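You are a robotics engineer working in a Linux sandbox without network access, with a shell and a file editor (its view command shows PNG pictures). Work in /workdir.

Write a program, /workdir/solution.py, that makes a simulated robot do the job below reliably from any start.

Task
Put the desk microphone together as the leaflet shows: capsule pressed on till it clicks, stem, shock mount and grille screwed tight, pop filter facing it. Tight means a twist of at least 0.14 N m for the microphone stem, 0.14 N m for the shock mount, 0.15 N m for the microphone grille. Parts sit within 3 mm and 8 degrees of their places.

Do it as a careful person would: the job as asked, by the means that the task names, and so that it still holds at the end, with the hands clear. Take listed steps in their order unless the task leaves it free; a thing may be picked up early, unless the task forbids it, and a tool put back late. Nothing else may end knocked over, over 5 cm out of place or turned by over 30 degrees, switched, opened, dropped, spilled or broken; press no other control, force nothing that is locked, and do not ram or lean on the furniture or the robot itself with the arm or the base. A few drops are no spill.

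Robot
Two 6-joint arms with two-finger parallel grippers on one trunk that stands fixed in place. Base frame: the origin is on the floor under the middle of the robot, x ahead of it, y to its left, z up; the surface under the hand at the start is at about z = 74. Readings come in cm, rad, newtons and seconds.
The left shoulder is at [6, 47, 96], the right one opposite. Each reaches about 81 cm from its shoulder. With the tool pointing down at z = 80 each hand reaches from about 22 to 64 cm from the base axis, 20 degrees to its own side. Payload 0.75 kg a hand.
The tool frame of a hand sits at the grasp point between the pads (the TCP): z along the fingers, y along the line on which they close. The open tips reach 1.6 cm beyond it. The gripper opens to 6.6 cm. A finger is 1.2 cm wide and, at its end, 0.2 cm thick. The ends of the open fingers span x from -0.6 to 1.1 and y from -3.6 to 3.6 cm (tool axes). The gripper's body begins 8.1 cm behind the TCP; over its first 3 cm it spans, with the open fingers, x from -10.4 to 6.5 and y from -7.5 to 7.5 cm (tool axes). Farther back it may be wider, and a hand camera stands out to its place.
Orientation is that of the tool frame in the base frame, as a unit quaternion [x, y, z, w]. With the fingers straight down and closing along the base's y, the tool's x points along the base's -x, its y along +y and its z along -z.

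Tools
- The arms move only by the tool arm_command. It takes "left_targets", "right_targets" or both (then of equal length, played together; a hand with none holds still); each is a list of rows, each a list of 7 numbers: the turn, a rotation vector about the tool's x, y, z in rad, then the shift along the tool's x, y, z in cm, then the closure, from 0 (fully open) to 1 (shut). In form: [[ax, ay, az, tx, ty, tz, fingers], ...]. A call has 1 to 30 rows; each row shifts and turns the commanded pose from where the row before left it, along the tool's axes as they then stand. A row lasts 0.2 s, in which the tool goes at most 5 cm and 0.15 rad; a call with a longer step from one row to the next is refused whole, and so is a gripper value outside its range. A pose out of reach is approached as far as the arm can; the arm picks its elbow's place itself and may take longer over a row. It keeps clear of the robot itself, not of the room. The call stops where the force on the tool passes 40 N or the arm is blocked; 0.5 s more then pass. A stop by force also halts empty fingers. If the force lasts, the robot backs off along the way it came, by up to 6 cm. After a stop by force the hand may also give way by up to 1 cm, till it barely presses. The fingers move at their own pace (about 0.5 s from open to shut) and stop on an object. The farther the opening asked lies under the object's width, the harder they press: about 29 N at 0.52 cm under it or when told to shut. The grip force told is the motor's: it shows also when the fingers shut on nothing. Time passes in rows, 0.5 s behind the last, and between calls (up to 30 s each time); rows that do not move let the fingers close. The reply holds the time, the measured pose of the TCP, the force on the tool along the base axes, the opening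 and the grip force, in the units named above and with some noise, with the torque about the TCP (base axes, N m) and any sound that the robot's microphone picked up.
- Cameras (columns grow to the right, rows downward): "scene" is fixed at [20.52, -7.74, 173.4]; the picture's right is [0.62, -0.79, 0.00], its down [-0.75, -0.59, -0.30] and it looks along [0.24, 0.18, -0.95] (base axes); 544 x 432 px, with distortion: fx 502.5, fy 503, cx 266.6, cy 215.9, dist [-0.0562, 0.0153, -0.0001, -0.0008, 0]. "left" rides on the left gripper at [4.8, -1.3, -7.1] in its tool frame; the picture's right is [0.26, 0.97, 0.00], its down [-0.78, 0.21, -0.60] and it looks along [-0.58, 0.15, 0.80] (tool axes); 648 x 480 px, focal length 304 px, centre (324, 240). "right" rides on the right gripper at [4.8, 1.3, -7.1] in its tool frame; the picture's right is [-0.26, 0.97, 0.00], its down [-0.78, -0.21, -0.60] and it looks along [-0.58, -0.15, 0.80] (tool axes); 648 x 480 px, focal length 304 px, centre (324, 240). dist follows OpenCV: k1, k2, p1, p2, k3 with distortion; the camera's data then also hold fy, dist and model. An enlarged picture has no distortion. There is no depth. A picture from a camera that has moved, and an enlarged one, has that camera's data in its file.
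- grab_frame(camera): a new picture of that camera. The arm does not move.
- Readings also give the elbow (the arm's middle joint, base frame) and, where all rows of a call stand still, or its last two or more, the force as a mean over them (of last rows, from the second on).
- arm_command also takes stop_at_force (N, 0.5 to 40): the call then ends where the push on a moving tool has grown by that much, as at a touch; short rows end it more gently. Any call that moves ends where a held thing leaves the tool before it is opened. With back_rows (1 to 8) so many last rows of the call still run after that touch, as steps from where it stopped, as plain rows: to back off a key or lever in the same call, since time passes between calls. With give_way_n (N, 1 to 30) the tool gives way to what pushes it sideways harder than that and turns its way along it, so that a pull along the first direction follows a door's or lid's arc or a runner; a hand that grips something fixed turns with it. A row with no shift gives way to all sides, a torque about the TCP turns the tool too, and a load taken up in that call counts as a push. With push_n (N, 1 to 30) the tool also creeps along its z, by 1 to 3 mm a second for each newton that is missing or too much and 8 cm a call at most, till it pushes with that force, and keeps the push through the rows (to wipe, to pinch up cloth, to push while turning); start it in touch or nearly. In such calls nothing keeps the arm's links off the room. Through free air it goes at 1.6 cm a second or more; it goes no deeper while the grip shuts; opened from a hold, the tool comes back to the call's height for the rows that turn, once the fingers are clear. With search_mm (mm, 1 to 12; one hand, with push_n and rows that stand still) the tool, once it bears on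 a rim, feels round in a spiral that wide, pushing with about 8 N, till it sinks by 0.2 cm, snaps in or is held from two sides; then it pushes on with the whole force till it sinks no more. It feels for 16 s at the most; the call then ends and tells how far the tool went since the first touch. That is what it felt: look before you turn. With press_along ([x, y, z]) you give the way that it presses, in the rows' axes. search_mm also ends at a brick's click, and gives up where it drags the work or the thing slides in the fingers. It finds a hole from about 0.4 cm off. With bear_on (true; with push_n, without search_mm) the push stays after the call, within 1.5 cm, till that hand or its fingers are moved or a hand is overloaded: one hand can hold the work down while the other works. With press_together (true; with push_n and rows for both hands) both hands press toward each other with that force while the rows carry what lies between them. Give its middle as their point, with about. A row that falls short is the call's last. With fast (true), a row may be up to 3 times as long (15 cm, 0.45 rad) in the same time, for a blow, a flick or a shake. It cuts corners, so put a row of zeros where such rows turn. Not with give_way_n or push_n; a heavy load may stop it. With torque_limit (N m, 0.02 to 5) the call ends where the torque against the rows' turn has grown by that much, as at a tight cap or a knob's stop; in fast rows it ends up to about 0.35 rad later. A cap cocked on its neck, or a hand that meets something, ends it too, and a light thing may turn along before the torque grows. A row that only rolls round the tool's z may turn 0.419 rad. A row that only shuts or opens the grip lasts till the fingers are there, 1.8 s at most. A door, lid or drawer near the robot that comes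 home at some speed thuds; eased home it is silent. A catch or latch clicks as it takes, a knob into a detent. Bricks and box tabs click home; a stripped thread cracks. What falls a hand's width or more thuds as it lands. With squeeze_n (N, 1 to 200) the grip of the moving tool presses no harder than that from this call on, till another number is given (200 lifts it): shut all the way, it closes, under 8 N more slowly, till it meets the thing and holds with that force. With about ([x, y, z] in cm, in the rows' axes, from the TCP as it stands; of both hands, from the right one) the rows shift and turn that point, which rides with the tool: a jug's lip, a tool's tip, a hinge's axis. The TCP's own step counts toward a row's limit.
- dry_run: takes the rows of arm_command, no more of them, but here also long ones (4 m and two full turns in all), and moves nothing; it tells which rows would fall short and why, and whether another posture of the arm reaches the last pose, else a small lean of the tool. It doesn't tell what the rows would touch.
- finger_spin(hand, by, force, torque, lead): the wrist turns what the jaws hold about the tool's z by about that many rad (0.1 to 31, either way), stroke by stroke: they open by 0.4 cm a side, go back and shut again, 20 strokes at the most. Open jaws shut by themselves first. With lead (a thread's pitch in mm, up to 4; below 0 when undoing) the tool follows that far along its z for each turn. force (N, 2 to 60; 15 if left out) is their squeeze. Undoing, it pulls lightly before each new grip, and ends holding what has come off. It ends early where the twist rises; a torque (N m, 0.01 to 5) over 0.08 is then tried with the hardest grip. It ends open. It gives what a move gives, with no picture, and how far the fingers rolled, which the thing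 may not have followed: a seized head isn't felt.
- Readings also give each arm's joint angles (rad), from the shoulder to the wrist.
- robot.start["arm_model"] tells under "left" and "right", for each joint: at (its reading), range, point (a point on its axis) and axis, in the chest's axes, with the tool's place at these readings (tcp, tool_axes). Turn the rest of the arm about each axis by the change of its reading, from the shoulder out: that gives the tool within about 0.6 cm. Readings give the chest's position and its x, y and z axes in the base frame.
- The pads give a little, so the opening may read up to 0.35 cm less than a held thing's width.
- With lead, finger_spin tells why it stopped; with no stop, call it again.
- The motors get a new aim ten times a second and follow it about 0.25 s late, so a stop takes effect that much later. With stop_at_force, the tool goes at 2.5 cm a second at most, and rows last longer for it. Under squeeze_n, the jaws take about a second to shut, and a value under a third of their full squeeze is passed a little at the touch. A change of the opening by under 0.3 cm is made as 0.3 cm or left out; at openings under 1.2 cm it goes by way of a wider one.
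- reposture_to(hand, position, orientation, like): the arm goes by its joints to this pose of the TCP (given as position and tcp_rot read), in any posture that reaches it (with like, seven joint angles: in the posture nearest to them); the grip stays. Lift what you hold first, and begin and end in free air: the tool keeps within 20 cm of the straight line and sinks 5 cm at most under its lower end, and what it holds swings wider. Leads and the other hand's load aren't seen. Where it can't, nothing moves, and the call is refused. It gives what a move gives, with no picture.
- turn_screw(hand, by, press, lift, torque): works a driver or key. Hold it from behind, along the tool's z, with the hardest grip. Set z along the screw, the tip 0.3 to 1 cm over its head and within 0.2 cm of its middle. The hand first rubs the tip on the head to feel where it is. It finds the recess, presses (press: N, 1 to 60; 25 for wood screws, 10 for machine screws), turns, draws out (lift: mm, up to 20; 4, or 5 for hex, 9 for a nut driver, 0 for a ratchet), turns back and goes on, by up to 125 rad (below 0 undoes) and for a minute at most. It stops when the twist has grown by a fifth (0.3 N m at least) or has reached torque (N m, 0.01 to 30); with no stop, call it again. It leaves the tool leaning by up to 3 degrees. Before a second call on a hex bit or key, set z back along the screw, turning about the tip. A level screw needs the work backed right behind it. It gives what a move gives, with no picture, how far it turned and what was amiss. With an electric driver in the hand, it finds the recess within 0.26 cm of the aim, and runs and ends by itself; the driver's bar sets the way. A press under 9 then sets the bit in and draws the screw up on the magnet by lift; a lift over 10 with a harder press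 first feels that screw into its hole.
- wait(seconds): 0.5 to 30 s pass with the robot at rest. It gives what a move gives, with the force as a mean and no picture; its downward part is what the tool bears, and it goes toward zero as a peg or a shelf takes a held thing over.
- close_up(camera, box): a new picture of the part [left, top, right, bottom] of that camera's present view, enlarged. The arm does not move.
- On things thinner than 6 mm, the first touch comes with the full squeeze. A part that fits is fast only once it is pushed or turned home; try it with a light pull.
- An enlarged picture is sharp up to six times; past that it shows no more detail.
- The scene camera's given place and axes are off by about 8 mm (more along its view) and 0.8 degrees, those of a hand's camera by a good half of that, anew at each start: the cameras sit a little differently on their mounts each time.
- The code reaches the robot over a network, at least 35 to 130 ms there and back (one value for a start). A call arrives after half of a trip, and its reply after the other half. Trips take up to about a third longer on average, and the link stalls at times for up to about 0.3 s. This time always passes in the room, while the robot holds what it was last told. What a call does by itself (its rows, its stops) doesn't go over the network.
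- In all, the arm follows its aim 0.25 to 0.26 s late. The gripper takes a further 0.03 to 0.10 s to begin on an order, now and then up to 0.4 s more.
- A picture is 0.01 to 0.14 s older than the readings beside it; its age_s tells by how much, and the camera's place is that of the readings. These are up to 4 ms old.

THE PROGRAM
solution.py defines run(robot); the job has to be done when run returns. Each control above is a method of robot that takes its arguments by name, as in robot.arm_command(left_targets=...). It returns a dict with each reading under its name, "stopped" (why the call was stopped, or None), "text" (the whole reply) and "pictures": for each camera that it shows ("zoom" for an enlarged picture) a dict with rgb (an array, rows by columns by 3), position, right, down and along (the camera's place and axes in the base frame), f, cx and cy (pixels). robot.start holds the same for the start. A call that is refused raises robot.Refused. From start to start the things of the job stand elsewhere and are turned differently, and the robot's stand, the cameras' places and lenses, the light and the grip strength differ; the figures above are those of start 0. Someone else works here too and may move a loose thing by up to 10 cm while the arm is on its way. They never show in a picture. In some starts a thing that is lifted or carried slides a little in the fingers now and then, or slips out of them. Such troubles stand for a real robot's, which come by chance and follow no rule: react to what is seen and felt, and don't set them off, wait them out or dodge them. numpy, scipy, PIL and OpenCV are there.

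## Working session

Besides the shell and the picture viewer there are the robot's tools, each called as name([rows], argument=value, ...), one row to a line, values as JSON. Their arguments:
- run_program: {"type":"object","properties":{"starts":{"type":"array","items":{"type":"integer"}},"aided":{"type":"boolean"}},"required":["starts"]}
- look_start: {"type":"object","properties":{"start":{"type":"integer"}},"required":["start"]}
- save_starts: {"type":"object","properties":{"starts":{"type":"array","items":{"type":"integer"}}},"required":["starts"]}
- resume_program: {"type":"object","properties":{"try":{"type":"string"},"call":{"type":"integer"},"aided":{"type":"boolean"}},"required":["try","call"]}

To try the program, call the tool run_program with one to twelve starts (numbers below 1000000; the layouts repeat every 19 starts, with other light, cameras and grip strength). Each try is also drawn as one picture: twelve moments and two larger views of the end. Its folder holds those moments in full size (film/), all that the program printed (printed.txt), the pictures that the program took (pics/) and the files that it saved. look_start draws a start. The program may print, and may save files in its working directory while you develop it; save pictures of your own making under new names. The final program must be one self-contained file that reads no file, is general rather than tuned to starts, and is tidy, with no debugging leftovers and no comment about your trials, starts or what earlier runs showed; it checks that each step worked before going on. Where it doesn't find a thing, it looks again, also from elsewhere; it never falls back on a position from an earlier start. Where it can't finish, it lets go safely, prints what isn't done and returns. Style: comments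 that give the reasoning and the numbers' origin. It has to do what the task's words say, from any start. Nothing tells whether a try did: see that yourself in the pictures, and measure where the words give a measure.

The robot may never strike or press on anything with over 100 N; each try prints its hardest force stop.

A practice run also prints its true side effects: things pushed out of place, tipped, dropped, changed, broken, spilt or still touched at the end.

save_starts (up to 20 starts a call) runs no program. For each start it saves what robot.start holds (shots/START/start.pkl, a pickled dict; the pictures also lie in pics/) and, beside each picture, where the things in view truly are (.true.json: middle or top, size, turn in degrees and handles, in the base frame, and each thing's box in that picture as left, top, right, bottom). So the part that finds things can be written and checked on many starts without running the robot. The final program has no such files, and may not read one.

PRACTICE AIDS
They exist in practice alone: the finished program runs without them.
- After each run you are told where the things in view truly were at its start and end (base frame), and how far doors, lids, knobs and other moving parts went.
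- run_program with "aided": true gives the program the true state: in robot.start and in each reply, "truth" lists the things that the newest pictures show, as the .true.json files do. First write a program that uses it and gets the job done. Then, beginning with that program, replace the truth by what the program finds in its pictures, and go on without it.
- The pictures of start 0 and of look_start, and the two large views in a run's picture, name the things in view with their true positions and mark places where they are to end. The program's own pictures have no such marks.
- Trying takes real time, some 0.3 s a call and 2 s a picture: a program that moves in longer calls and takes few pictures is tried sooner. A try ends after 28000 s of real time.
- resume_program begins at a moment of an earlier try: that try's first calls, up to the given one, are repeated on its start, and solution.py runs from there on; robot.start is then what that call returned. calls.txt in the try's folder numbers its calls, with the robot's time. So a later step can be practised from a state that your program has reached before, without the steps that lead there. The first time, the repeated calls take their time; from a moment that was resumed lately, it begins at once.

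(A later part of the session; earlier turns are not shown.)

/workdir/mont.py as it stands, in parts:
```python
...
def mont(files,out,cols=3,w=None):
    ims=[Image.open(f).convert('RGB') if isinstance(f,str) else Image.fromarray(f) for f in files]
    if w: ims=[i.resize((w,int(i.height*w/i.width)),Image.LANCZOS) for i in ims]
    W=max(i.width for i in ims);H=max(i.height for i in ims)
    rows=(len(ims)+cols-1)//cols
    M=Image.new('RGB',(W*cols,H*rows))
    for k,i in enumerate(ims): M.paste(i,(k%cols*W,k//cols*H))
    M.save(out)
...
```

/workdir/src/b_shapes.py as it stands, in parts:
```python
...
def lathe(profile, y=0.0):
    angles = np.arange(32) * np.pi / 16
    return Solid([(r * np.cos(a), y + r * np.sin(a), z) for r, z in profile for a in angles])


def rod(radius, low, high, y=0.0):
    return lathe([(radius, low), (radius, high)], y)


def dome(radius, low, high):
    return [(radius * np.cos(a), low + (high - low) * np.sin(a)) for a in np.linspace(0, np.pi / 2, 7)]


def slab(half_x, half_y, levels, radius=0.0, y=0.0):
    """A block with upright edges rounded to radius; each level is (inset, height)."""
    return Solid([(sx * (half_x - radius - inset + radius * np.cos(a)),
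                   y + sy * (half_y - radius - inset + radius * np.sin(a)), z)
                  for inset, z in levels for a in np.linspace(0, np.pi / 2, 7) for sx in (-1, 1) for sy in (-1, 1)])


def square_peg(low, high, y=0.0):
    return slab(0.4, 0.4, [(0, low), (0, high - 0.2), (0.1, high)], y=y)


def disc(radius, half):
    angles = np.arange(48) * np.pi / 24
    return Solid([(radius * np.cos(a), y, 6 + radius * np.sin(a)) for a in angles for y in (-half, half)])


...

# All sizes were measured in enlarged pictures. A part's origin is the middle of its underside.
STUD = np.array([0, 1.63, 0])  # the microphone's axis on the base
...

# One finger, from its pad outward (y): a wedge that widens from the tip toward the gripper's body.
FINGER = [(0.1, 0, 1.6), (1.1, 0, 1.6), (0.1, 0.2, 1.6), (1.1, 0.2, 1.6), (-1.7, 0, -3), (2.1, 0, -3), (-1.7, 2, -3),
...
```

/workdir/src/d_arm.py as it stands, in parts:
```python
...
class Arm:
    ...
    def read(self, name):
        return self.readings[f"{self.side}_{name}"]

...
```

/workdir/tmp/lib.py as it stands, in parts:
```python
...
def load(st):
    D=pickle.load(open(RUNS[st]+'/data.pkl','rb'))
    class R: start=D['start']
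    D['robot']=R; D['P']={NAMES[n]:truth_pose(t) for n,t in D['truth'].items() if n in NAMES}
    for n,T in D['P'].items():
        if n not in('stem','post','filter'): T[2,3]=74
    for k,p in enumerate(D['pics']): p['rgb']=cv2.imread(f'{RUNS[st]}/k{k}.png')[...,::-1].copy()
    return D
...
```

```bash
cd /workdir; cat dev/help1.py; cat tmp/lib.py tmp/cal3.py tmp/sfm.py; cat mont.py last.sh; ls runs | tail -20
```

```text
def pick(A,p,G,gap,up=16,back=4,**kw):
    A.swing(p-G[:,2]*back+UP*(up-back),G); A.fingers(gap); A.move(p-G[:,2]*back,G); A.glide(p,G,step=1); A.fingers(0,**kw); A.show('grip')
def stage(w,A,name,h,gap,lean,dest,**kw):
    o,Q=w.part(name); G=orient(A.heading(o),lean); pick(A,o+UP*h-G[:,0]*.4,G,gap,**kw); A.by([0,0,14]); w.shot(A.h); w.tell(name)
    G=orient(A.heading(dest),lean); p=np.array([*dest,74+h])-G[:,0]*.4; A.swing(p+UP*14,G); A.move(p+UP*1.2,G); A.move(p-UP*.6,G,step=.3,stop_at_force=4); A.show('down'); A.fingers(gap); A.by(-G[:,2]*4); A.by([0,0,12]); w.shot(A.h); w.tell(name)
def over(w,R,name,top,G,up=.5,d=(0,0,0),lift=None):
    p=R.pose()[0]; o,Q=w.part(name); rel=p-o; z=lift or top[2]+rel[2]+4; R.move([p[0],p[1],z]); R.swing(np.r_[top[:2],z],G); w.shot('right')
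    for k in range(2):
        o,Q=w.part(name); R.go(R.pose()[0]+top+d+UP*up-o,G,tol=.1); w.tell(name)
    log('target',top); w.shot('right')
def capture(w,R,name,under,h,G,ds,press=.8,sunk=.25,at=(0,0,0)):
    for i,d in enumerate(ds):
        a=i*2.4; d=d*np.array([np.cos(a),np.sin(a),0])
        def rel():
            so,sQ=w.part(under); return w.part(name)[0]-so-UP*h-sQ@at
        t=R.pose()[0]-rel()+d
        R.move(t+UP*1.6,G); R.glide(t+UP*.15,G); r0=rel()
        R.move(t-UP*press,G,n=4); r1=rel(); log(d,'above',r0,'in',r1,R.get('force'),w.thing(name)['tilt'],w.thing(under)['tilt'])
        if r1[2]<-sunk: return
        R.move(t+UP*1.6,G)
def tap(A,t,G,top=.45,depth=.45,step=.25,give=.22):
    A.move(t+UP*(top+.8),G); A.move(t+UP*top,G); z=A.pose()[0][2]-t[2]; zs=[z]
    while True:
        z=min(z,A.pose()[0][2]-t[2])-step; A.move(t+UP*z,G,press=True); e=A.pose()[0]-t; zs.append(e[2])
        if e[2]-z>give or e[2]<-depth: return e,np.array(zs)
def capture(w,R,name,top,G,ds,sunk=.25,a0=0,**kw):
    t=R.pose()[0]+top-w.part(name)[0]
    for i,d in enumerate(ds):
        a=a0+i*2.4; d=d*np.array([np.cos(a),np.sin(a),0]); e,zs=tap(R,t+d,G,**kw); w.shot(R.h) if w.thing(name) is None else 0
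        log('aim',d,'at',e+d,zs,R.get('force'),w.thing(name) and w.thing(name)['tilt'])
        if e[2]<-sunk: break
    return t

def axis(w):
    o,Q=w.part('base'); return o+Q@[0,1.63,0]
import pickle,glob,sys,time,os
sys.path.insert(0,'/workdir')
from mont import mont
for f in os.environ.get('SRC','a_head b_shapes c_vision d_arm').split(): exec(compile(open(f'/workdir/src/{f}.py').read(),f,'exec'))
np.set_printoptions(suppress=True,linewidth=220,precision=2)
NAMES={'microphone base':'base','microphone stem':'stem','shock mount':'mount','microphone body':'body','microphone capsule':'capsule','microphone grille':'grille','foam windshield':'foam','pop filter post':'post','pop filter':'filter','peg board':'board'}
def truth_pose(t):
    T = turn(UP * t['yaw'] * DEG) @ turn(Y * t['tilt'] * DEG); return placed(T, t['centre'] - T[:3, 2] * t['size'][2] / 2)
RUNS={int(d.split('start')[1]):d for d in sorted(glob.glob('/workdir/runs/04[56]_*'))}
def load(st):
    D=pickle.load(open(RUNS[st]+'/data.pkl','rb'))
    class R: start=D['start']
    D['robot']=R; D['P']={NAMES[n]:truth_pose(t) for n,t in D['truth'].items() if n in NAMES}
    for n,T in D['P'].items():
        if n not in('stem','post','filter'): T[2,3]=74
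    for k,p in enumerate(D['pics']): p['rgb']=cv2.imread(f'{RUNS[st]}/k{k}.png')[...,::-1].copy()
    return D
def handpic(arm,p):
    T=arm.chain.tool(p['q']+arm.errors[:6])
    arm.readings={arm.side+'_position':arm.chain.tool(p['q'])[:3,3],arm.side+'_tcp_rot':Rotation.from_matrix(arm.chain.tool(p['q'])[:3,:3]).as_quat(),arm.side+'_joint angles':np.insert(p['q']*arm.chain.signs,2,0)}
    return Picture(p,arm.camera(p['q'],arm.errors),[(s,T@shift(Y*k*p['gap']/2)) for k,s in FINGERS.items()])
def draw(pic,solids,T,size=260,im=None,col=(255,0,0),zoom=None):
    o=(255*(pic.rgb/255)**.7).astype('u1') if im is None else im
    uv=pic.outline(solids,T,3/pic.scale(T[:3,3]))[1]
    if not len(uv): return np.zeros((size,size,3),'u1')
    c=(uv.min(0)+uv.max(0))/2; k=zoom or min(4,.85*size/np.ptp(uv,axis=0).max())
    o=cv2.warpAffine(o,np.c_[np.eye(2)*k,size/2-k*c],(size,size),flags=cv2.INTER_CUBIC)
    for u in (uv-c)*k+size/2: cv2.circle(o,tuple((u*16).astype(int).tolist()),12,col,-1,cv2.LINE_AA,4)
    return o
exec(open('tmp/lib.py').read())
rng=np.random.default_rng(int(sys.argv[1]))
for st in sorted(RUNS)[int(sys.argv[1])::2]:
    t0=time.time(); D=load(st); arms=[Arm(D['robot'],h) for h in('left','right')]; C=Calibration(arms); B=D['P']['base']
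    C.new_place(nudged(B,np.r_[0,0,rng.normal()*.02,rng.normal(size=2)*1.2,0])); Q=[]
    for p in D['pics']:
        if p['tag']!='cal': continue
        arm=arms[p['side']=='right']; pic=handpic(arm,p); n=sum(s[0]==arms.index(arm) for s in C.sightings)
        g=sighted(pic,SHAPES['base'],C.base(),.24 if n<1 else .12 if n<4 else .04); fit=Fit(pic,SHAPES['base'],g,[.15]*3+[3]*3,.7); Q.append(int(fit.quality*10))
        if fit.quality>.5: C.add(arm,pic,fit)
    x=np.r_[arms[0].errors,arms[1].errors,np.ravel(C.bases)]; r=C.misfit(x)[:6*len(C.sightings)]
    E=[]
    for p in D['pics']:
        if p['tag'] in('mount','body','capsule','grille','foam'):
            pic=handpic(arms[p['side']=='right'],p); f=Fit(pic,SHAPES[p['tag']],D['P'][p['tag']],[.003,.003,.001,1,1,.02]); E.append(norm(difference(D['P'][p['tag']],f.pose)[3:5]))
    d=difference(B,C.base())
    print(st,''.join(map(str,Q)),f'rms {r.std():.2f} max {abs(r).max():.1f} base',d[2]/DEG//.1/10,d[3:5],'parts',np.array(E),f'{time.time()-t0:.0f}s')
    pickle.dump(([a.errors for a in arms],C.base()),open(f'tmp/err{st}.pkl','wb'))
exec(open('tmp/lib.py').read())
def dome2(r,a,b,rt): return [(rt+(r-rt)*np.cos(t),a+(b-a)*np.sin(t)) for t in np.linspace(0,np.pi/2,7)]
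M={
'base':(dict(hx=5.5,hy=7.15,rc=2.2,h=1.15,r0=1.8,r1=1.4,h1=2.15,yb=1.63,rs=.38,hs=3.2,zp=2.6,yp=-5.),lambda p:[slab(p['hx'],p['hy'],[(0,0),(0,p['h']-.12),(.04,p['h']-.04),(.12,p['h'])],p['rc']),lathe([(p['r0'],p['h']),(p['r1'],p['h1'])],p['yb']),lathe([(p['rs'],p['h1']),(p['rs'],p['hs']-.1),(p['rs']-.07,p['hs'])],p['yb']),square_peg(p['h'],p['zp'],p['yp'])]),
'stem':(dict(rk=1.35,h=1.3,r=.95,h2=3.65,rs=.35,top=4.6),lambda p:[rod(p['rk'],0,p['h']),rod(p['r'],p['h'],p['h2']),lathe([(p['rs'],p['h2']),(p['rs'],p['top']-.1),(p['rs']-.07,p['top'])])]),
'mount':(dict(rf=1.5,h=1.47,rc=2.45,ri=2.14,top=4.4),lambda p:[rod(p['rf'],0,p['h']),rod(p['rc'],p['h'],p['top']),rod(p['ri'],p['top'],p['top']+.005)]),
'body':(dict(r=2.1,h=7.8,rn=1.73,hn=8.4,rp=.28,b0=5.5,b1=5.9,top=9.15),lambda p:[rod(p['r'],0,p['b0']),rod(p['r'],p['b0'],p['b1']),rod(p['r'],p['b1'],p['h']),lathe([(p['rn'],p['h']),(p['rn'],p['hn']-.2),(p['rn']-.11,p['hn'])]),lathe([(p['rp'],p['hn']),(p['rp'],p['top']-.2),(p['rp']-.08,p['top'])])]),
'capsule':(dict(r=1.05,h=1.6,rt=.9,rd=.75,top=1.8),lambda p:[lathe([(p['r'],0),(p['r'],p['h']),(p['rt'],p['top'])]),rod(p['rd'],p['top'],p['top']+.005)]),
'grille':(dict(r=2.1,h=3.3,rt=.3,top=4.4),lambda p:[lathe([(p['r'],0)]+dome2(p['r'],p['h'],p['top'],p['rt']))]),
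'foam':(dict(r=2.85,h=3.78,rt=.3,top=5.6),lambda p:[lathe([(p['r'],0)]+dome2(p['r'],p['h'],p['top'],p['rt']))]),
'post':(dict(b=.9,h=2.16,r=.6,c0=9.84,c1=10.22,rc=.82,top=11.7),lambda p:[slab(p['b'],p['b'],[(0,0),(0,p['h'])]),rod(p['r'],p['h'],p['c0']),rod(p['rc'],p['c0'],p['c1']),square_peg(p['c1'],p['top'])]),
'filter':(dict(b=.9,h=2.1,hy=.45,r=4,ri=3.47),lambda p:[slab(p['b'],p['b'],[(0,0),(0,p['h'])]),disc(p['r'],p['hy']),disc(p['ri'],p['hy']+.005)]),
'board':(dict(hx=8,hy=3,h=1.2),lambda p:[slab(p['hx'],p['hy'],[(0,0),(0,p['h'])])]),
}
keys=[(n,k) for n in M for k in M[n][0]]; g0=np.array([M[n][0][k] for n,k in keys],float); gv=g0.copy(); NG=len(keys)
if os.path.exists('tmp/sfm_g.pkl'): gv=pickle.load(open('tmp/sfm_g.pkl','rb'))
def build():
    out={}
    for n,(p,f) in M.items():
        p={k:gv[keys.index((n,k))] for k in p}; S=f(p); V=np.concatenate([s.corners for s in S])
        dV={keys.index((n,k)):(np.concatenate([s.corners for s in f(dict(p,**{k:p[k]+1e-3}))])-V)/1e-3 for k in p}
        from scipy.spatial import cKDTree
        T=cKDTree(V); E=np.concatenate([s.edges for s in S]); out[n]=(S,V,dV,E,T.query(E)[1])
    return out
def dpoints(B,P):
    S,V,dV,E,I=B; d=E[:,1]-E[:,0]; t=np.clip(np.einsum('ped,ed->pe',P[:,None]-E[:,0],d)/(d*d).sum(1),0,1); k=norm(E[:,0]+d*t[...,None]-P[:,None]).argmin(1); t=t[np.arange(len(P)),k][:,None]
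    return {j:v[I[k,0]]*(1-t)+v[I[k,1]]*t for j,v in dV.items()}
SETS=[]
for st in sorted(RUNS):
    D=load(st); arms=[Arm(D['robot'],h) for h in('left','right')]; E,B=pickle.load(open(f'tmp/errT{st}.pkl','rb')); pics=[]
    if 'board' not in D['P']: continue
    for a,e in zip(arms,E): a.errors=e
    for p in D['pics'][1:]:
        k=int(p['side']=='right'); pic=handpic(arms[k],p); pic.k=k; pic.q=p['q']; pic.tag=p['tag']; pic.smooth=pic.smooth.astype('u1'); pic.rgb=None; pics.append(pic)
    SETS.append(dict(st=st,pics=pics,P=D['P'],P0={n:T.copy() for n,T in D['P'].items()},intr=np.zeros((2,3))))
for spread in(3,2,1.5,1.5):
    Bs=build(); H=np.eye(NG)/.3**2; b=(gv-g0)/.3**2; RR=[]
    for s in SETS:
        names=list(s['P']); nl=6*len(s['pics'])+6*len(names)+6; A=np.zeros((nl+NG+1,)*2)
        for i,pic in enumerate(s['pics']):
            sm=pic.smooth; pic.smooth=sm.astype('f4'); pic.focal=304*(1+s['intr'][pic.k,0]); pic.centre=np.array([324,240])+s['intr'][pic.k,1:]
            for j,n in enumerate(names):
                T=s['P'][n]
                if not pic.inside(pic.project(T[:3,3])): continue
                W,uv,nn=pic.outline(Bs[n][0],T,5/pic.scale(T[:3,3]))
                if len(W)<8: continue
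                e,w=pic.edges(uv,nn,spread); f=lambda m:((pic.project(W+1e-3*m)-uv)*nn).sum(1)/1e-3
                if np.mean((abs(e)<spread)&(w>.2))<.45: continue
                cols=[*range(6*i,6*i+6),*range(6*len(s['pics'])+6*j,6*len(s['pics'])+6*j+6),*range(nl-6+3*pic.k,nl-3+3*pic.k)]
                tr=[f(m) for m in np.eye(3)]; J=[-f(np.cross(a,W-pic.eye)) for a in np.eye(3)]+[-t for t in tr]+[f(np.cross(a,W-T[:3,3])) for a in np.eye(3)]+tr+[((uv-pic.centre)*nn).sum(1),nn[:,0],nn[:,1]]
                for g,m in dpoints(Bs[n],apply(inverse(T),W)).items(): cols.append(nl+g); J.append(f(m@T[:3,:3].T))
                J=np.c_[np.array(J).T,-e]; cols.append(nl+NG); ww=w/(1+(2*e/spread)**2)**2; A[np.ix_(cols,cols)]+=J.T@(J*ww[:,None]); RR.append(e[w>.5])
            pic.smooth=sm
        pr=np.r_[np.tile([.02]*3+[1]*3,len(s['pics'])),np.concatenate([[.008,.008,.005,.03,.03,.03] if n in('stem','post','filter') else [1e-4,1e-4,.005,.03,.03,.003] for n in names]),[.02,3,3]*2]
        x=np.r_[np.zeros(6*len(s['pics'])),np.concatenate([difference(s['P0'][n],s['P'][n]) for n in names]),s['intr'].ravel()]
        A[:nl,:nl]+=np.diag(1/pr**2); A[:nl,-1]+=x/pr**2; s['K']=np.linalg.solve(A[:nl,:nl],A[:nl,nl:]); Z=A[nl:-1,nl:]-A[nl:-1,:nl]@s['K']; H+=Z[:,:-1]; b+=Z[:,-1]
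    dg=-np.linalg.solve(H,b); gv=gv+dg
    for s in SETS:
        x=-(s['K'][:,:-1]@dg+s['K'][:,-1]).reshape(-1,6)
        for pic,d in zip(s['pics'],x): pic.pose=nudged(pic.pose,d)
        for n,d in zip(s['P'],x[len(s['pics']):]): s['P'][n]=nudged(s['P'][n],d)
        s['intr']+=x[-1].reshape(2,3)
    print(spread,np.median(abs(np.concatenate(RR))),flush=True)
for n in M: print(n,{k:round(float(gv[keys.index((n,k))]),2) for k in M[n][0]})
I=np.array([s['intr'] for s in SETS]).reshape(-1,3)*[100,1,1]; print(I.mean(0),I.std(0)); print(I[:,0])
print({n:np.mean([difference(s['P0'][n],s['P'][n])[[1,5]] for s in SETS if n in s['P']],0) for n in('stem','post','filter')})
pickle.dump(gv,open('tmp/sfm_g.pkl','wb')); pickle.dump([dict(st=s['st'],P=s['P'],intr=s['intr'],pics=[(p.k,p.q,p.pose,p.tag) for p in s['pics']]) for s in SETS],open('tmp/sfm.pkl','wb'))
import sys
from PIL import Image
def mont(files,out,cols=3,w=None):
    ims=[Image.open(f).convert('RGB') if isinstance(f,str) else Image.fromarray(f) for f in files]
    if w: ims=[i.resize((w,int(i.height*w/i.width)),Image.LANCZOS) for i in ims]
    W=max(i.width for i in ims);H=max(i.height for i in ims)
    rows=(len(ims)+cols-1)//cols
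    M=Image.new('RGB',(W*cols,H*rows))
    for k,i in enumerate(ims): M.paste(i,(k%cols*W,k//cols*H))
    M.save(out)
if __name__=='__main__':
    mont(sys.argv[4:],sys.argv[1],int(sys.argv[2]),int(sys.argv[3]))
d=$(ls -d runs/* | tail -1); echo $d; cat $d/log.txt | cut -c1-${1:-420}; tail -1 $d/calls.txt
n=$(ls $d/pics/*.png | grep -v /000_ | tail -${2:-6}); [ -n "$n" ] && python3 mont.py tmp/a.png 3 480 $n
041_start1
042_start1
043_start1
044_start1
045_start0
045_start18
045_start2
045_start8
046_start1
046_start10
046_start11
046_start12
046_start18
046_start2
046_start3
046_start4
046_start5
046_start6
046_start7
046_start9
```

```bash
cd /workdir; cat tmp/glob1.py tmp/glob3.py; ls runs/045_* -d; ls runs/045_*1/ | head -70
```

```text
exec(open('tmp/lib.py').read())
import scipy.sparse as sp
G0=dict(x0=.1,x1=1.0,zt=1.55,x0r=-1.1,x1r=1.6,xo=.9,yo=.2,xor=1.3,yor=1.2,y0=0.,scale=0.,dz=0.,k1=0.,k2=0.,k4=0.,cx=0.,cy=0.,k3=0.)
GS=dict(x0=.3,x1=.3,zt=.03,x0r=.5,x1r=.5,xo=.3,yo=.2,xor=.5,yor=.5,y0=.05,scale=.02,dz=.2,k1=.01,k2=.01,k4=.01,cx=1,cy=1,k3=.01)
def lines(g,side):
    a,b=(g['x0'],0,g['zt']),(g['x1'],0,g['zt']); L=np.array([(a,b),(a,(g['x0r'],0,-1.5)),(b,(g['x1r'],0,-1.5)),((g['xo'],g['yo'],g['zt']),(g['xor'],g['yor'],-1.5))])
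    return (L+[0,3.3+g['y0'],0])*[1,side,1]
data=[]
for st in sorted(RUNS):
    D=load(st); arms=[Arm(D['robot'],h) for h in('left','right')]; E,B=pickle.load(open(f'tmp/err{st}.pkl','rb')); C=Calibration(arms); C.new_place(D['P']['base']); S=[]; M=[]
    for k,(a,e) in enumerate(zip(arms,E)):
        a.errors=e; P=[p for p in D['pics'] if p['side']==a.side and p['tag']=='cal']
        for p in P:
            pic=handpic(a,p); fit=Fit(pic,SHAPES['base'],B,[.15]*3+[3]*3,.4); axes=np.kron(np.eye(2),pic.pose[:3,:3])
            cov=np.linalg.inv(axes.T@fit.information@axes)+np.diag([.002**2]*3+[.1**2]*3); S.append((k,p['q'],inverse(pic.pose)@fit.pose,np.linalg.inv(np.linalg.cholesky(cov))))
        M.append(dict(P[0],rgb=np.median([p['rgb'] for p in P],0).astype('u1')))
    data.append(dict(st=st,arms=arms,S=S,M=M,B=D['P']['base'],x=np.r_[E[0],E[1],0,0,0]))
pickle.dump([dict(d,arms=[(a.chain,a.mount) for a in d['arms']]) for d in data],open('tmp/glob.pkl','wb'))
exec(open('tmp/glob1.py').read().split('data=[]')[0])
GS.update(eval(sys.argv[1])); PS=eval(sys.argv[2]); data=pickle.load(open('tmp/glob.pkl','rb')); keys=list(G0); g0=np.array([G0[k] for k in keys]); gs=np.array([GS[k] for k in keys]); gv=g0.copy()
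for d in data: d['x']=np.r_[d['x'],np.zeros(10)]
def cam(mount,e): return shift(e[9:])@mount@turn(e[6:9])
def proj(T,P,g): l=(P-T[:3,3])@T[:3,:3]; return 304*l[...,:2]/l[...,2:]+[324+g['cx'],240+g['cy']]
def match(d,g,spread):
    d['obs']=[]
    for k in(0,1):
        T=cam(d['arms'][k][1],d['x'][12*k:12*k+12]); pic=d.setdefault(('pic',k),Picture(d['M'][k],T))
        for side in(-1,1):
            for j,L in enumerate(lines(g,side)):
                t=np.linspace(.15,.85,5) if j==0 else np.linspace(.06,.85,14); ab=proj(T,L,g); uv=proj(T,L[0]+(L[1]-L[0])*t[:,None],g); n=(ab[1]-ab[0])[::-1]*[1,-1]; n/=norm(n)
                if j==2: continue
                o,w=pic.edges(uv,np.tile(n,(len(uv),1)),spread); ok=(w>.9)&pic.inside(uv); d['obs'].append((k,side,j,(uv+o[:,None]*n)[ok]))
def res(d,x,gv,sp):
    g=dict(zip(keys,gv)); B=nudged(d['B'],np.r_[0,0,x[24:27],g['dz']]); out=[]
    for k,q,seen,W in d['S']:
        ch,m=d['arms'][k]; e=x[12*k:12*k+12]; el,wr,T=ch.links(q); o=np.array([np.cos(q[0]),np.sin(q[0]),0]); cg=wr+8*T[:3,2]
        ax=about(2,q[0])@about(1,q[1]+q[2]); m4=np.cross(T[:3,2],-UP)
        dq=np.array([0,(g['k1']+x[29+k])*((cg-ch.shoulder)@o-40)/40,(g['k2']+x[31+k])*((cg-el)@o-30)/30,(g['k3']+x[33+k])*m4@ax[:,2],(g['k4']+x[35+k])*m4@(ax@about(2,q[3]))[:,1],0])
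        c=ch.tool(q+e[:6]+dq)@cam(m,e)@turn([-g['cy']/304,g['cx']/304,0]); s=seen.copy(); s[:3,3]*=1+g['scale']+x[27+k]; out.append(W@difference(s,inverse(c)@B))
    for k,side,j,uv in d['obs']:
        ab=proj(cam(d['arms'][k][1],x[12*k:12*k+12]),lines(g,side)[j],g); n=(ab[1]-ab[0])[::-1]*[1,-1]; out.append((uv-ab[0])@n/norm(n)/sp)
    return np.concatenate(out+[x[:12]/Calibration.SIGMA,x[12:24]/Calibration.SIGMA,x[24:27]/[.005,.03,.03],x[27:]/np.repeat(PS,2)])
for spread in(7,5,3,2,1.5,1.5):
    H=np.diag(1/gs**2); b=(gv-g0)/gs**2; keep=[]; R=[];F=[]
    for d in data:
        match(d,dict(zip(keys,gv)),spread); sp=spread/1.5; r=res(d,d['x'],gv,sp); R.append(r[:6*len(d['S'])]); F.append(r[6*len(d['S']):-37]*sp)
        A=np.array([(res(d,d['x']+1e-5*v,gv,sp)-r)/1e-5 for v in np.eye(37)]).T; Bm=np.array([(res(d,d['x'],gv+1e-5*v,sp)-r)/1e-5 for v in np.eye(len(gv))]).T
        w=1/np.sqrt(1+(r/2)**2); w[-37:]=1; A*=w[:,None];Bm*=w[:,None]; r=r*w; K=np.linalg.solve(A.T@A,A.T@np.c_[Bm,r]); Z=np.c_[Bm,r]-A@K
        H+=Z[:,:-1].T@Z[:,:-1]; b+=Z[:,:-1].T@Z[:,-1]; keep.append(K)
    dg=-np.linalg.solve(H,b); gv+=dg
    for d,K in zip(data,keep): d['x']-=K[:,:-1]@dg+K[:,-1]
print(spread,np.concatenate(R).reshape(-1,6).std(0),np.median(abs(np.concatenate(F))))
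print({k:f'{v:.4f}±{s:.4f}' for k,v,s in zip(keys,gv,np.sqrt(np.diag(np.linalg.inv(H)))) if s>2e-5})
E=np.array([d['x'][:24] for d in data]).reshape(-1,12)/([DEG]*9+[1]*3); print(E.mean(0),E.std(0)); print('extra sd',np.array([d['x'][27:] for d in data]).reshape(-1,5,2).std((0,2))*100)
for d in data: pickle.dump(([d['x'][:12],d['x'][12:24]],nudged(d['B'],np.r_[0,0,d['x'][24:27],0])),open(f"tmp/errT{d['st']}.pkl",'wb'))
runs/045_start0
runs/045_start18
runs/045_start2
runs/045_start8ls: cannot access 'runs/045_*1/': No such file or directory
```

```bash
cd /workdir; python3 mont.py tmp/a.png 2 900 runs/045_start8/k0.png runs/046_start7/k0.png; python3 -c "
from PIL import Image; print(Image.open('runs/045_start8/k0.png').size)"
```

```text
(994, 876)
```

View /workdir/tmp/a.png

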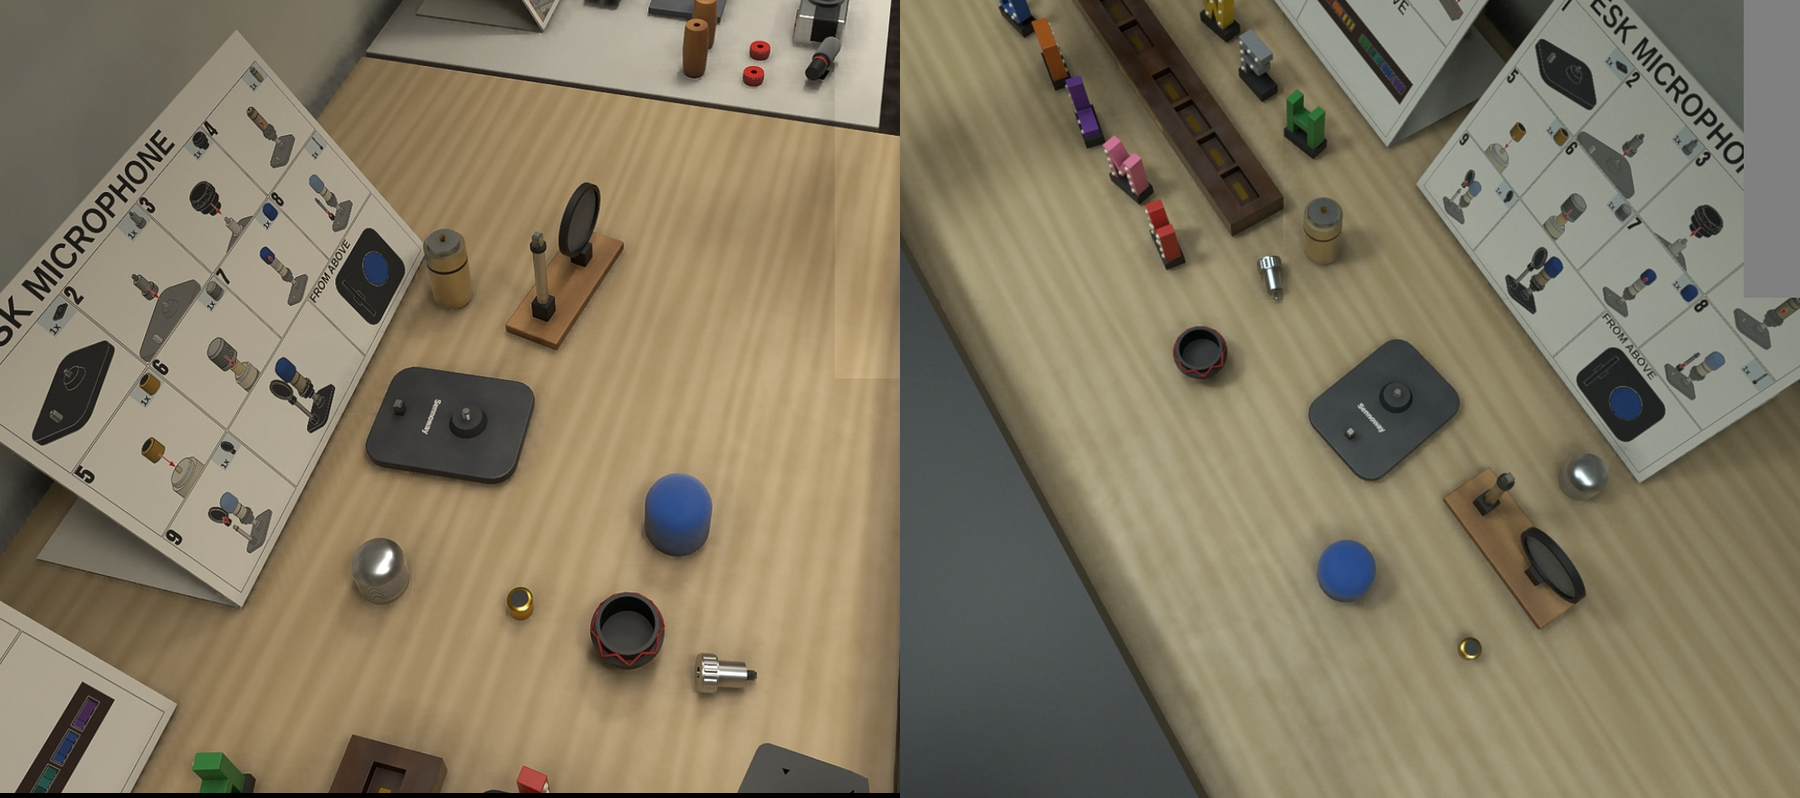

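```bash
cd /workdir; export OMP_NUM_THREADS=1 OPENBLAS_NUM_THREADS=1
python3 - <<'E'
import re
s=open('src/b_shapes.py').read()
a=s.index('# All sizes were measured'); b=s.index('# One finger')
s=s[:a]+'''# All sizes were fitted to the edges in hand-camera pictures. A part's origin is the middle of its underside.
STUD = np.array([0, 1.65, 0])  # the microphone's axis on the base
PEG = np.array([0, -4.98, 0])  # the post's axis on the base
SHAPES = {
    "base": [slab(5.47, 7.13, [(0, 0.07), (0, 1.06), (0.04, 1.14), (0.12, 1.18)], 2.18),
             lathe([(1.79, 1.18), (1.39, 2.03)], STUD[1]),
             lathe([(0.33, 2.03), (0.33, 3.0), (0.26, 3.1)], STUD[1]), square_peg(1.18, 2.7, PEG[1])],
    "stem": [rod(1.35, 0.03, 1.28), rod(0.91, 1.28, 3.65), lathe([(0.35, 3.65), (0.35, 4.45), (0.28, 4.55)])],
    "mount": [rod(1.63, 0.07, 1.37), rod(2.45, 1.37, 4.33), rod(2.13, 4.33, 4.335)],
    "body": [rod(2.1, 0.07, 5.49), rod(2.1, 5.49, 5.92), rod(2.1, 5.92, 7.74),
             lathe([(1.73, 7.74), (1.73, 8.18), (1.62, 8.38)]), lathe([(0.27, 8.38), (0.27, 8.87), (0.19, 9.07)])],
    "capsule": [lathe([(1.05, 0.07), (1.05, 1.54), (0.89, 1.83)]), rod(0.75, 1.83, 1.835)],
    "grille": [lathe([(2.1, 0.07)] + dome(2.1, 3.17, 4.46))],
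    "foam": [lathe([(2.83, 0.07)] + dome(2.83, 3.86, 5.73))],
    "post": [slab(0.88, 0.88, [(0, 0.04), (0, 2.13)]), rod(0.58, 2.13, 9.81), rod(0.78, 9.81, 10.19), square_peg(10.19, 11.67)],
    "filter": [slab(0.87, 0.87, [(0, 0.04), (0, 2.01)]), disc(3.97, 0.39), disc(3.48, 0.395)],
    "board": [slab(8, 3, [(0, 0.07), (0, 1.08)])],
}

'''+s[b:]
s=s.replace("return [(radius * np.cos(a), low","return [(0.3 + (radius - 0.3) * np.cos(a), low")
open('src/b_shapes.py','w').write(s)
E
cat > tmp/t.py <<'E'
exec(open('tmp/lib.py').read())
import json
print({st:round(t['centre'][2],2) for st in range(19) for t in pickle.load(open(f'shots/{st}/start.pkl','rb')).get('truth',[]) if t['name']=='microphone base'})
print(os.listdir('shots/3'),os.listdir('shots/3/pics'))
D=load(3); M=[]
for side in('left','right'):
    P=[p for p in D['pics'] if p['side']==side and p['tag']=='cal']; M.append((255*(np.median([p['rgb'] for p in P],0)/255)**.6).astype('u1')[200:])
mont(M,'tmp/a.png',2,800)
E
python3 tmp/t.py; (python3 tmp/cal3.py 0 & python3 tmp/cal3.py 1; wait) | sort -n
```

```text
{}
['start.pkl', 'pics'] ['000_scene.png', '000_left.json', '000_left.png', '000_scene.json', '000_scene.true.json', '000_right.true.json', '000_right.png', '000_left.true.json', '000_right.json']
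0 88998889988889888888 rms 0.46 max 1.5 base -0.7 [0.73 0.42] parts [0.16 0.4  0.51 0.27 0.69] 8s
1 88989898999899999889 rms 0.59 max 1.8 base 1.2 [ 0.04 -0.01] parts [0.2  0.18 0.09 0.14 0.08] 8s
2 88888998889889998999 rms 0.49 max 1.4 base 0.2 [0.14 0.02] parts [0.05 0.23 0.14 0.15 0.18] 8s
3 89988998988989898998 rms 0.53 max 1.6 base 0.7 [-0.07  0.07] parts [0.34 0.19 0.13 0.04 0.18] 8s
4 88998898888889999899 rms 0.52 max 1.6 base -0.7 [ 0.37 -0.11] parts [0.25 0.19 0.18 0.42 0.3 ] 9s
5 89888899998898998988 rms 0.51 max 1.6 base 0.6 [ 0.5  -0.36] parts [0.49 0.31 0.37 0.3  0.22] 8s
6 98999899998888989888 rms 0.52 max 1.8 base 0.5 [-0.12  1.05] parts [0.31 0.26 0.21 0.36 0.62] 8s
7 88989998898899988898 rms 0.56 max 1.6 base -0.2 [ 0.81 -0.42] parts [0.12 0.15 0.58 0.44 0.21] 9s
8 98988889989989999899 rms 0.40 max 1.5 base -0.1 [ 0.63 -0.26] parts [0.68 0.1  0.55 0.09 0.55] 8s
9 97999898889989989899 rms 0.52 max 1.4 base 0.1 [ 0.46 -0.01] parts [0.36 0.11 0.15 0.21 0.22] 9s
10 99998989998888888989 rms 0.57 max 2.2 base -0.6 [ 0.28 -0.14] parts [0.22 0.13 0.14 0.24 0.23] 9s
11 89988889998898999898 rms 0.63 max 2.1 base 0.4 [-0.25 -0.03] parts [0.27 0.11 0.3  0.41 0.26] 8s
12 99989999898898988898 rms 0.53 max 2.5 base -0.3 [0.12 0.36] parts [0.41 0.28 0.35 0.28 0.2 ] 9s
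18 98999889899899999999 rms 0.58 max 2.0 base 0.2 [0.91 0.28] parts [0.32 0.67 0.94 0.02 0.08] 9s
```

View /workdir/tmp/a.png

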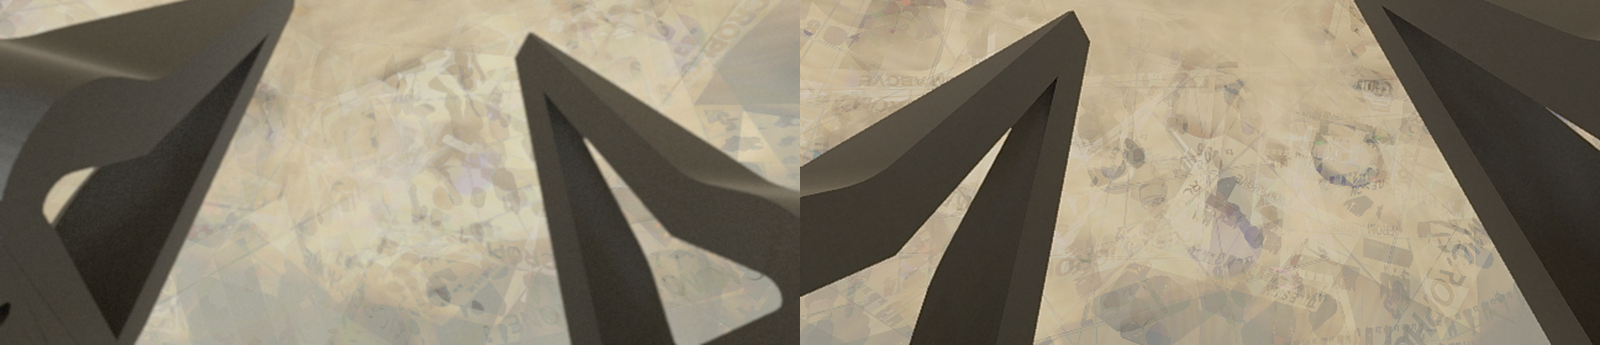

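```bash
cd /workdir; export OMP_NUM_THREADS=1 OPENBLAS_NUM_THREADS=1; python3 tmp/glob1.py; python3 tmp/glob3.py "dict(scale=1e-6,dz=1e-6,k1=1e-6,k2=1e-6,k3=1e-6,k4=1e-6,cx=1e-6,cy=1e-6,y0=.1)" "[1e-6]*5" & python3 tmp/glob3.py "dict(k1=1e-6,k2=1e-6,k3=1e-6,k4=1e-6,y0=.1)" "[1e-6]*5" > tmp/o2; wait; cat tmp/o2; python3 -c "
import json
for s in range(19):
    d=json.load(open(f'shots/{s}/pics/000_scene.true.json')); d=d if isinstance(d,list) else d.get('things',d)
    print([round(t['centre'][2],1) if 'centre' in t else t for t in d if t['name']=='microphone base'],end='')
"
```

```text
1.5 [0.63 0.86 0.47 0.77 0.73 0.87] 0.20752534270285725
{'x0': '-0.0309±0.0228', 'x1': '1.0000±0.3000', 'zt': '1.5184±0.0278', 'x0r': '-0.5639±0.0270', 'x1r': '1.6000±0.5000', 'xo': '1.0788±0.0229', 'yo': '-0.3444±0.0448', 'xor': '1.7613±0.0225', 'yor': '0.8093±0.0487', 'y0': '-0.0201±0.0133'}
[ 0.01 -0.23  0.36  0.11 -0.34 -0.13 -0.19  0.16  0.03  0.12  0.04 -0.2 ] [1.06 0.54 0.69 2.63 1.31 2.59 0.28 0.3  0.66 0.42 0.35 0.51]
extra sd [0. 0. 0. 0. 0.]
1.5 [0.49 0.77 0.55 0.76 0.73 0.77] 0.196024328470214
{'x0': '0.1685±0.0321', 'x1': '1.0000±0.3000', 'zt': '1.5783±0.0289', 'x0r': '-0.4058±0.0326', 'x1r': '1.6000±0.5000', 'xo': '1.2480±0.0298', 'yo': '-0.3500±0.0444', 'xor': '1.9121±0.0278', 'yor': '0.7509±0.0477', 'y0': '-0.1129±0.0236', 'scale': '-0.0122±0.0020', 'dz': '0.4921±0.0498', 'cx': '0.0557±0.1332', 'cy': '2.7451±0.3595'}
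[ 0.01 -0.42  0.19  0.09 -0.14 -0.08  0.34  0.18  0.02  0.04  0.04  0.01] [1.04 0.53 0.69 2.61 1.31 2.5  0.29 0.24 0.6  0.4  0.34 0.51]
extra sd [0. 0. 0. 0. 0.]
[75.6][75.6][75.6][75.6][75.6][75.6][75.6][75.6][75.6][75.6][75.6][75.6][75.6][75.6][75.6][75.6][75.6][75.6][75.6]
```

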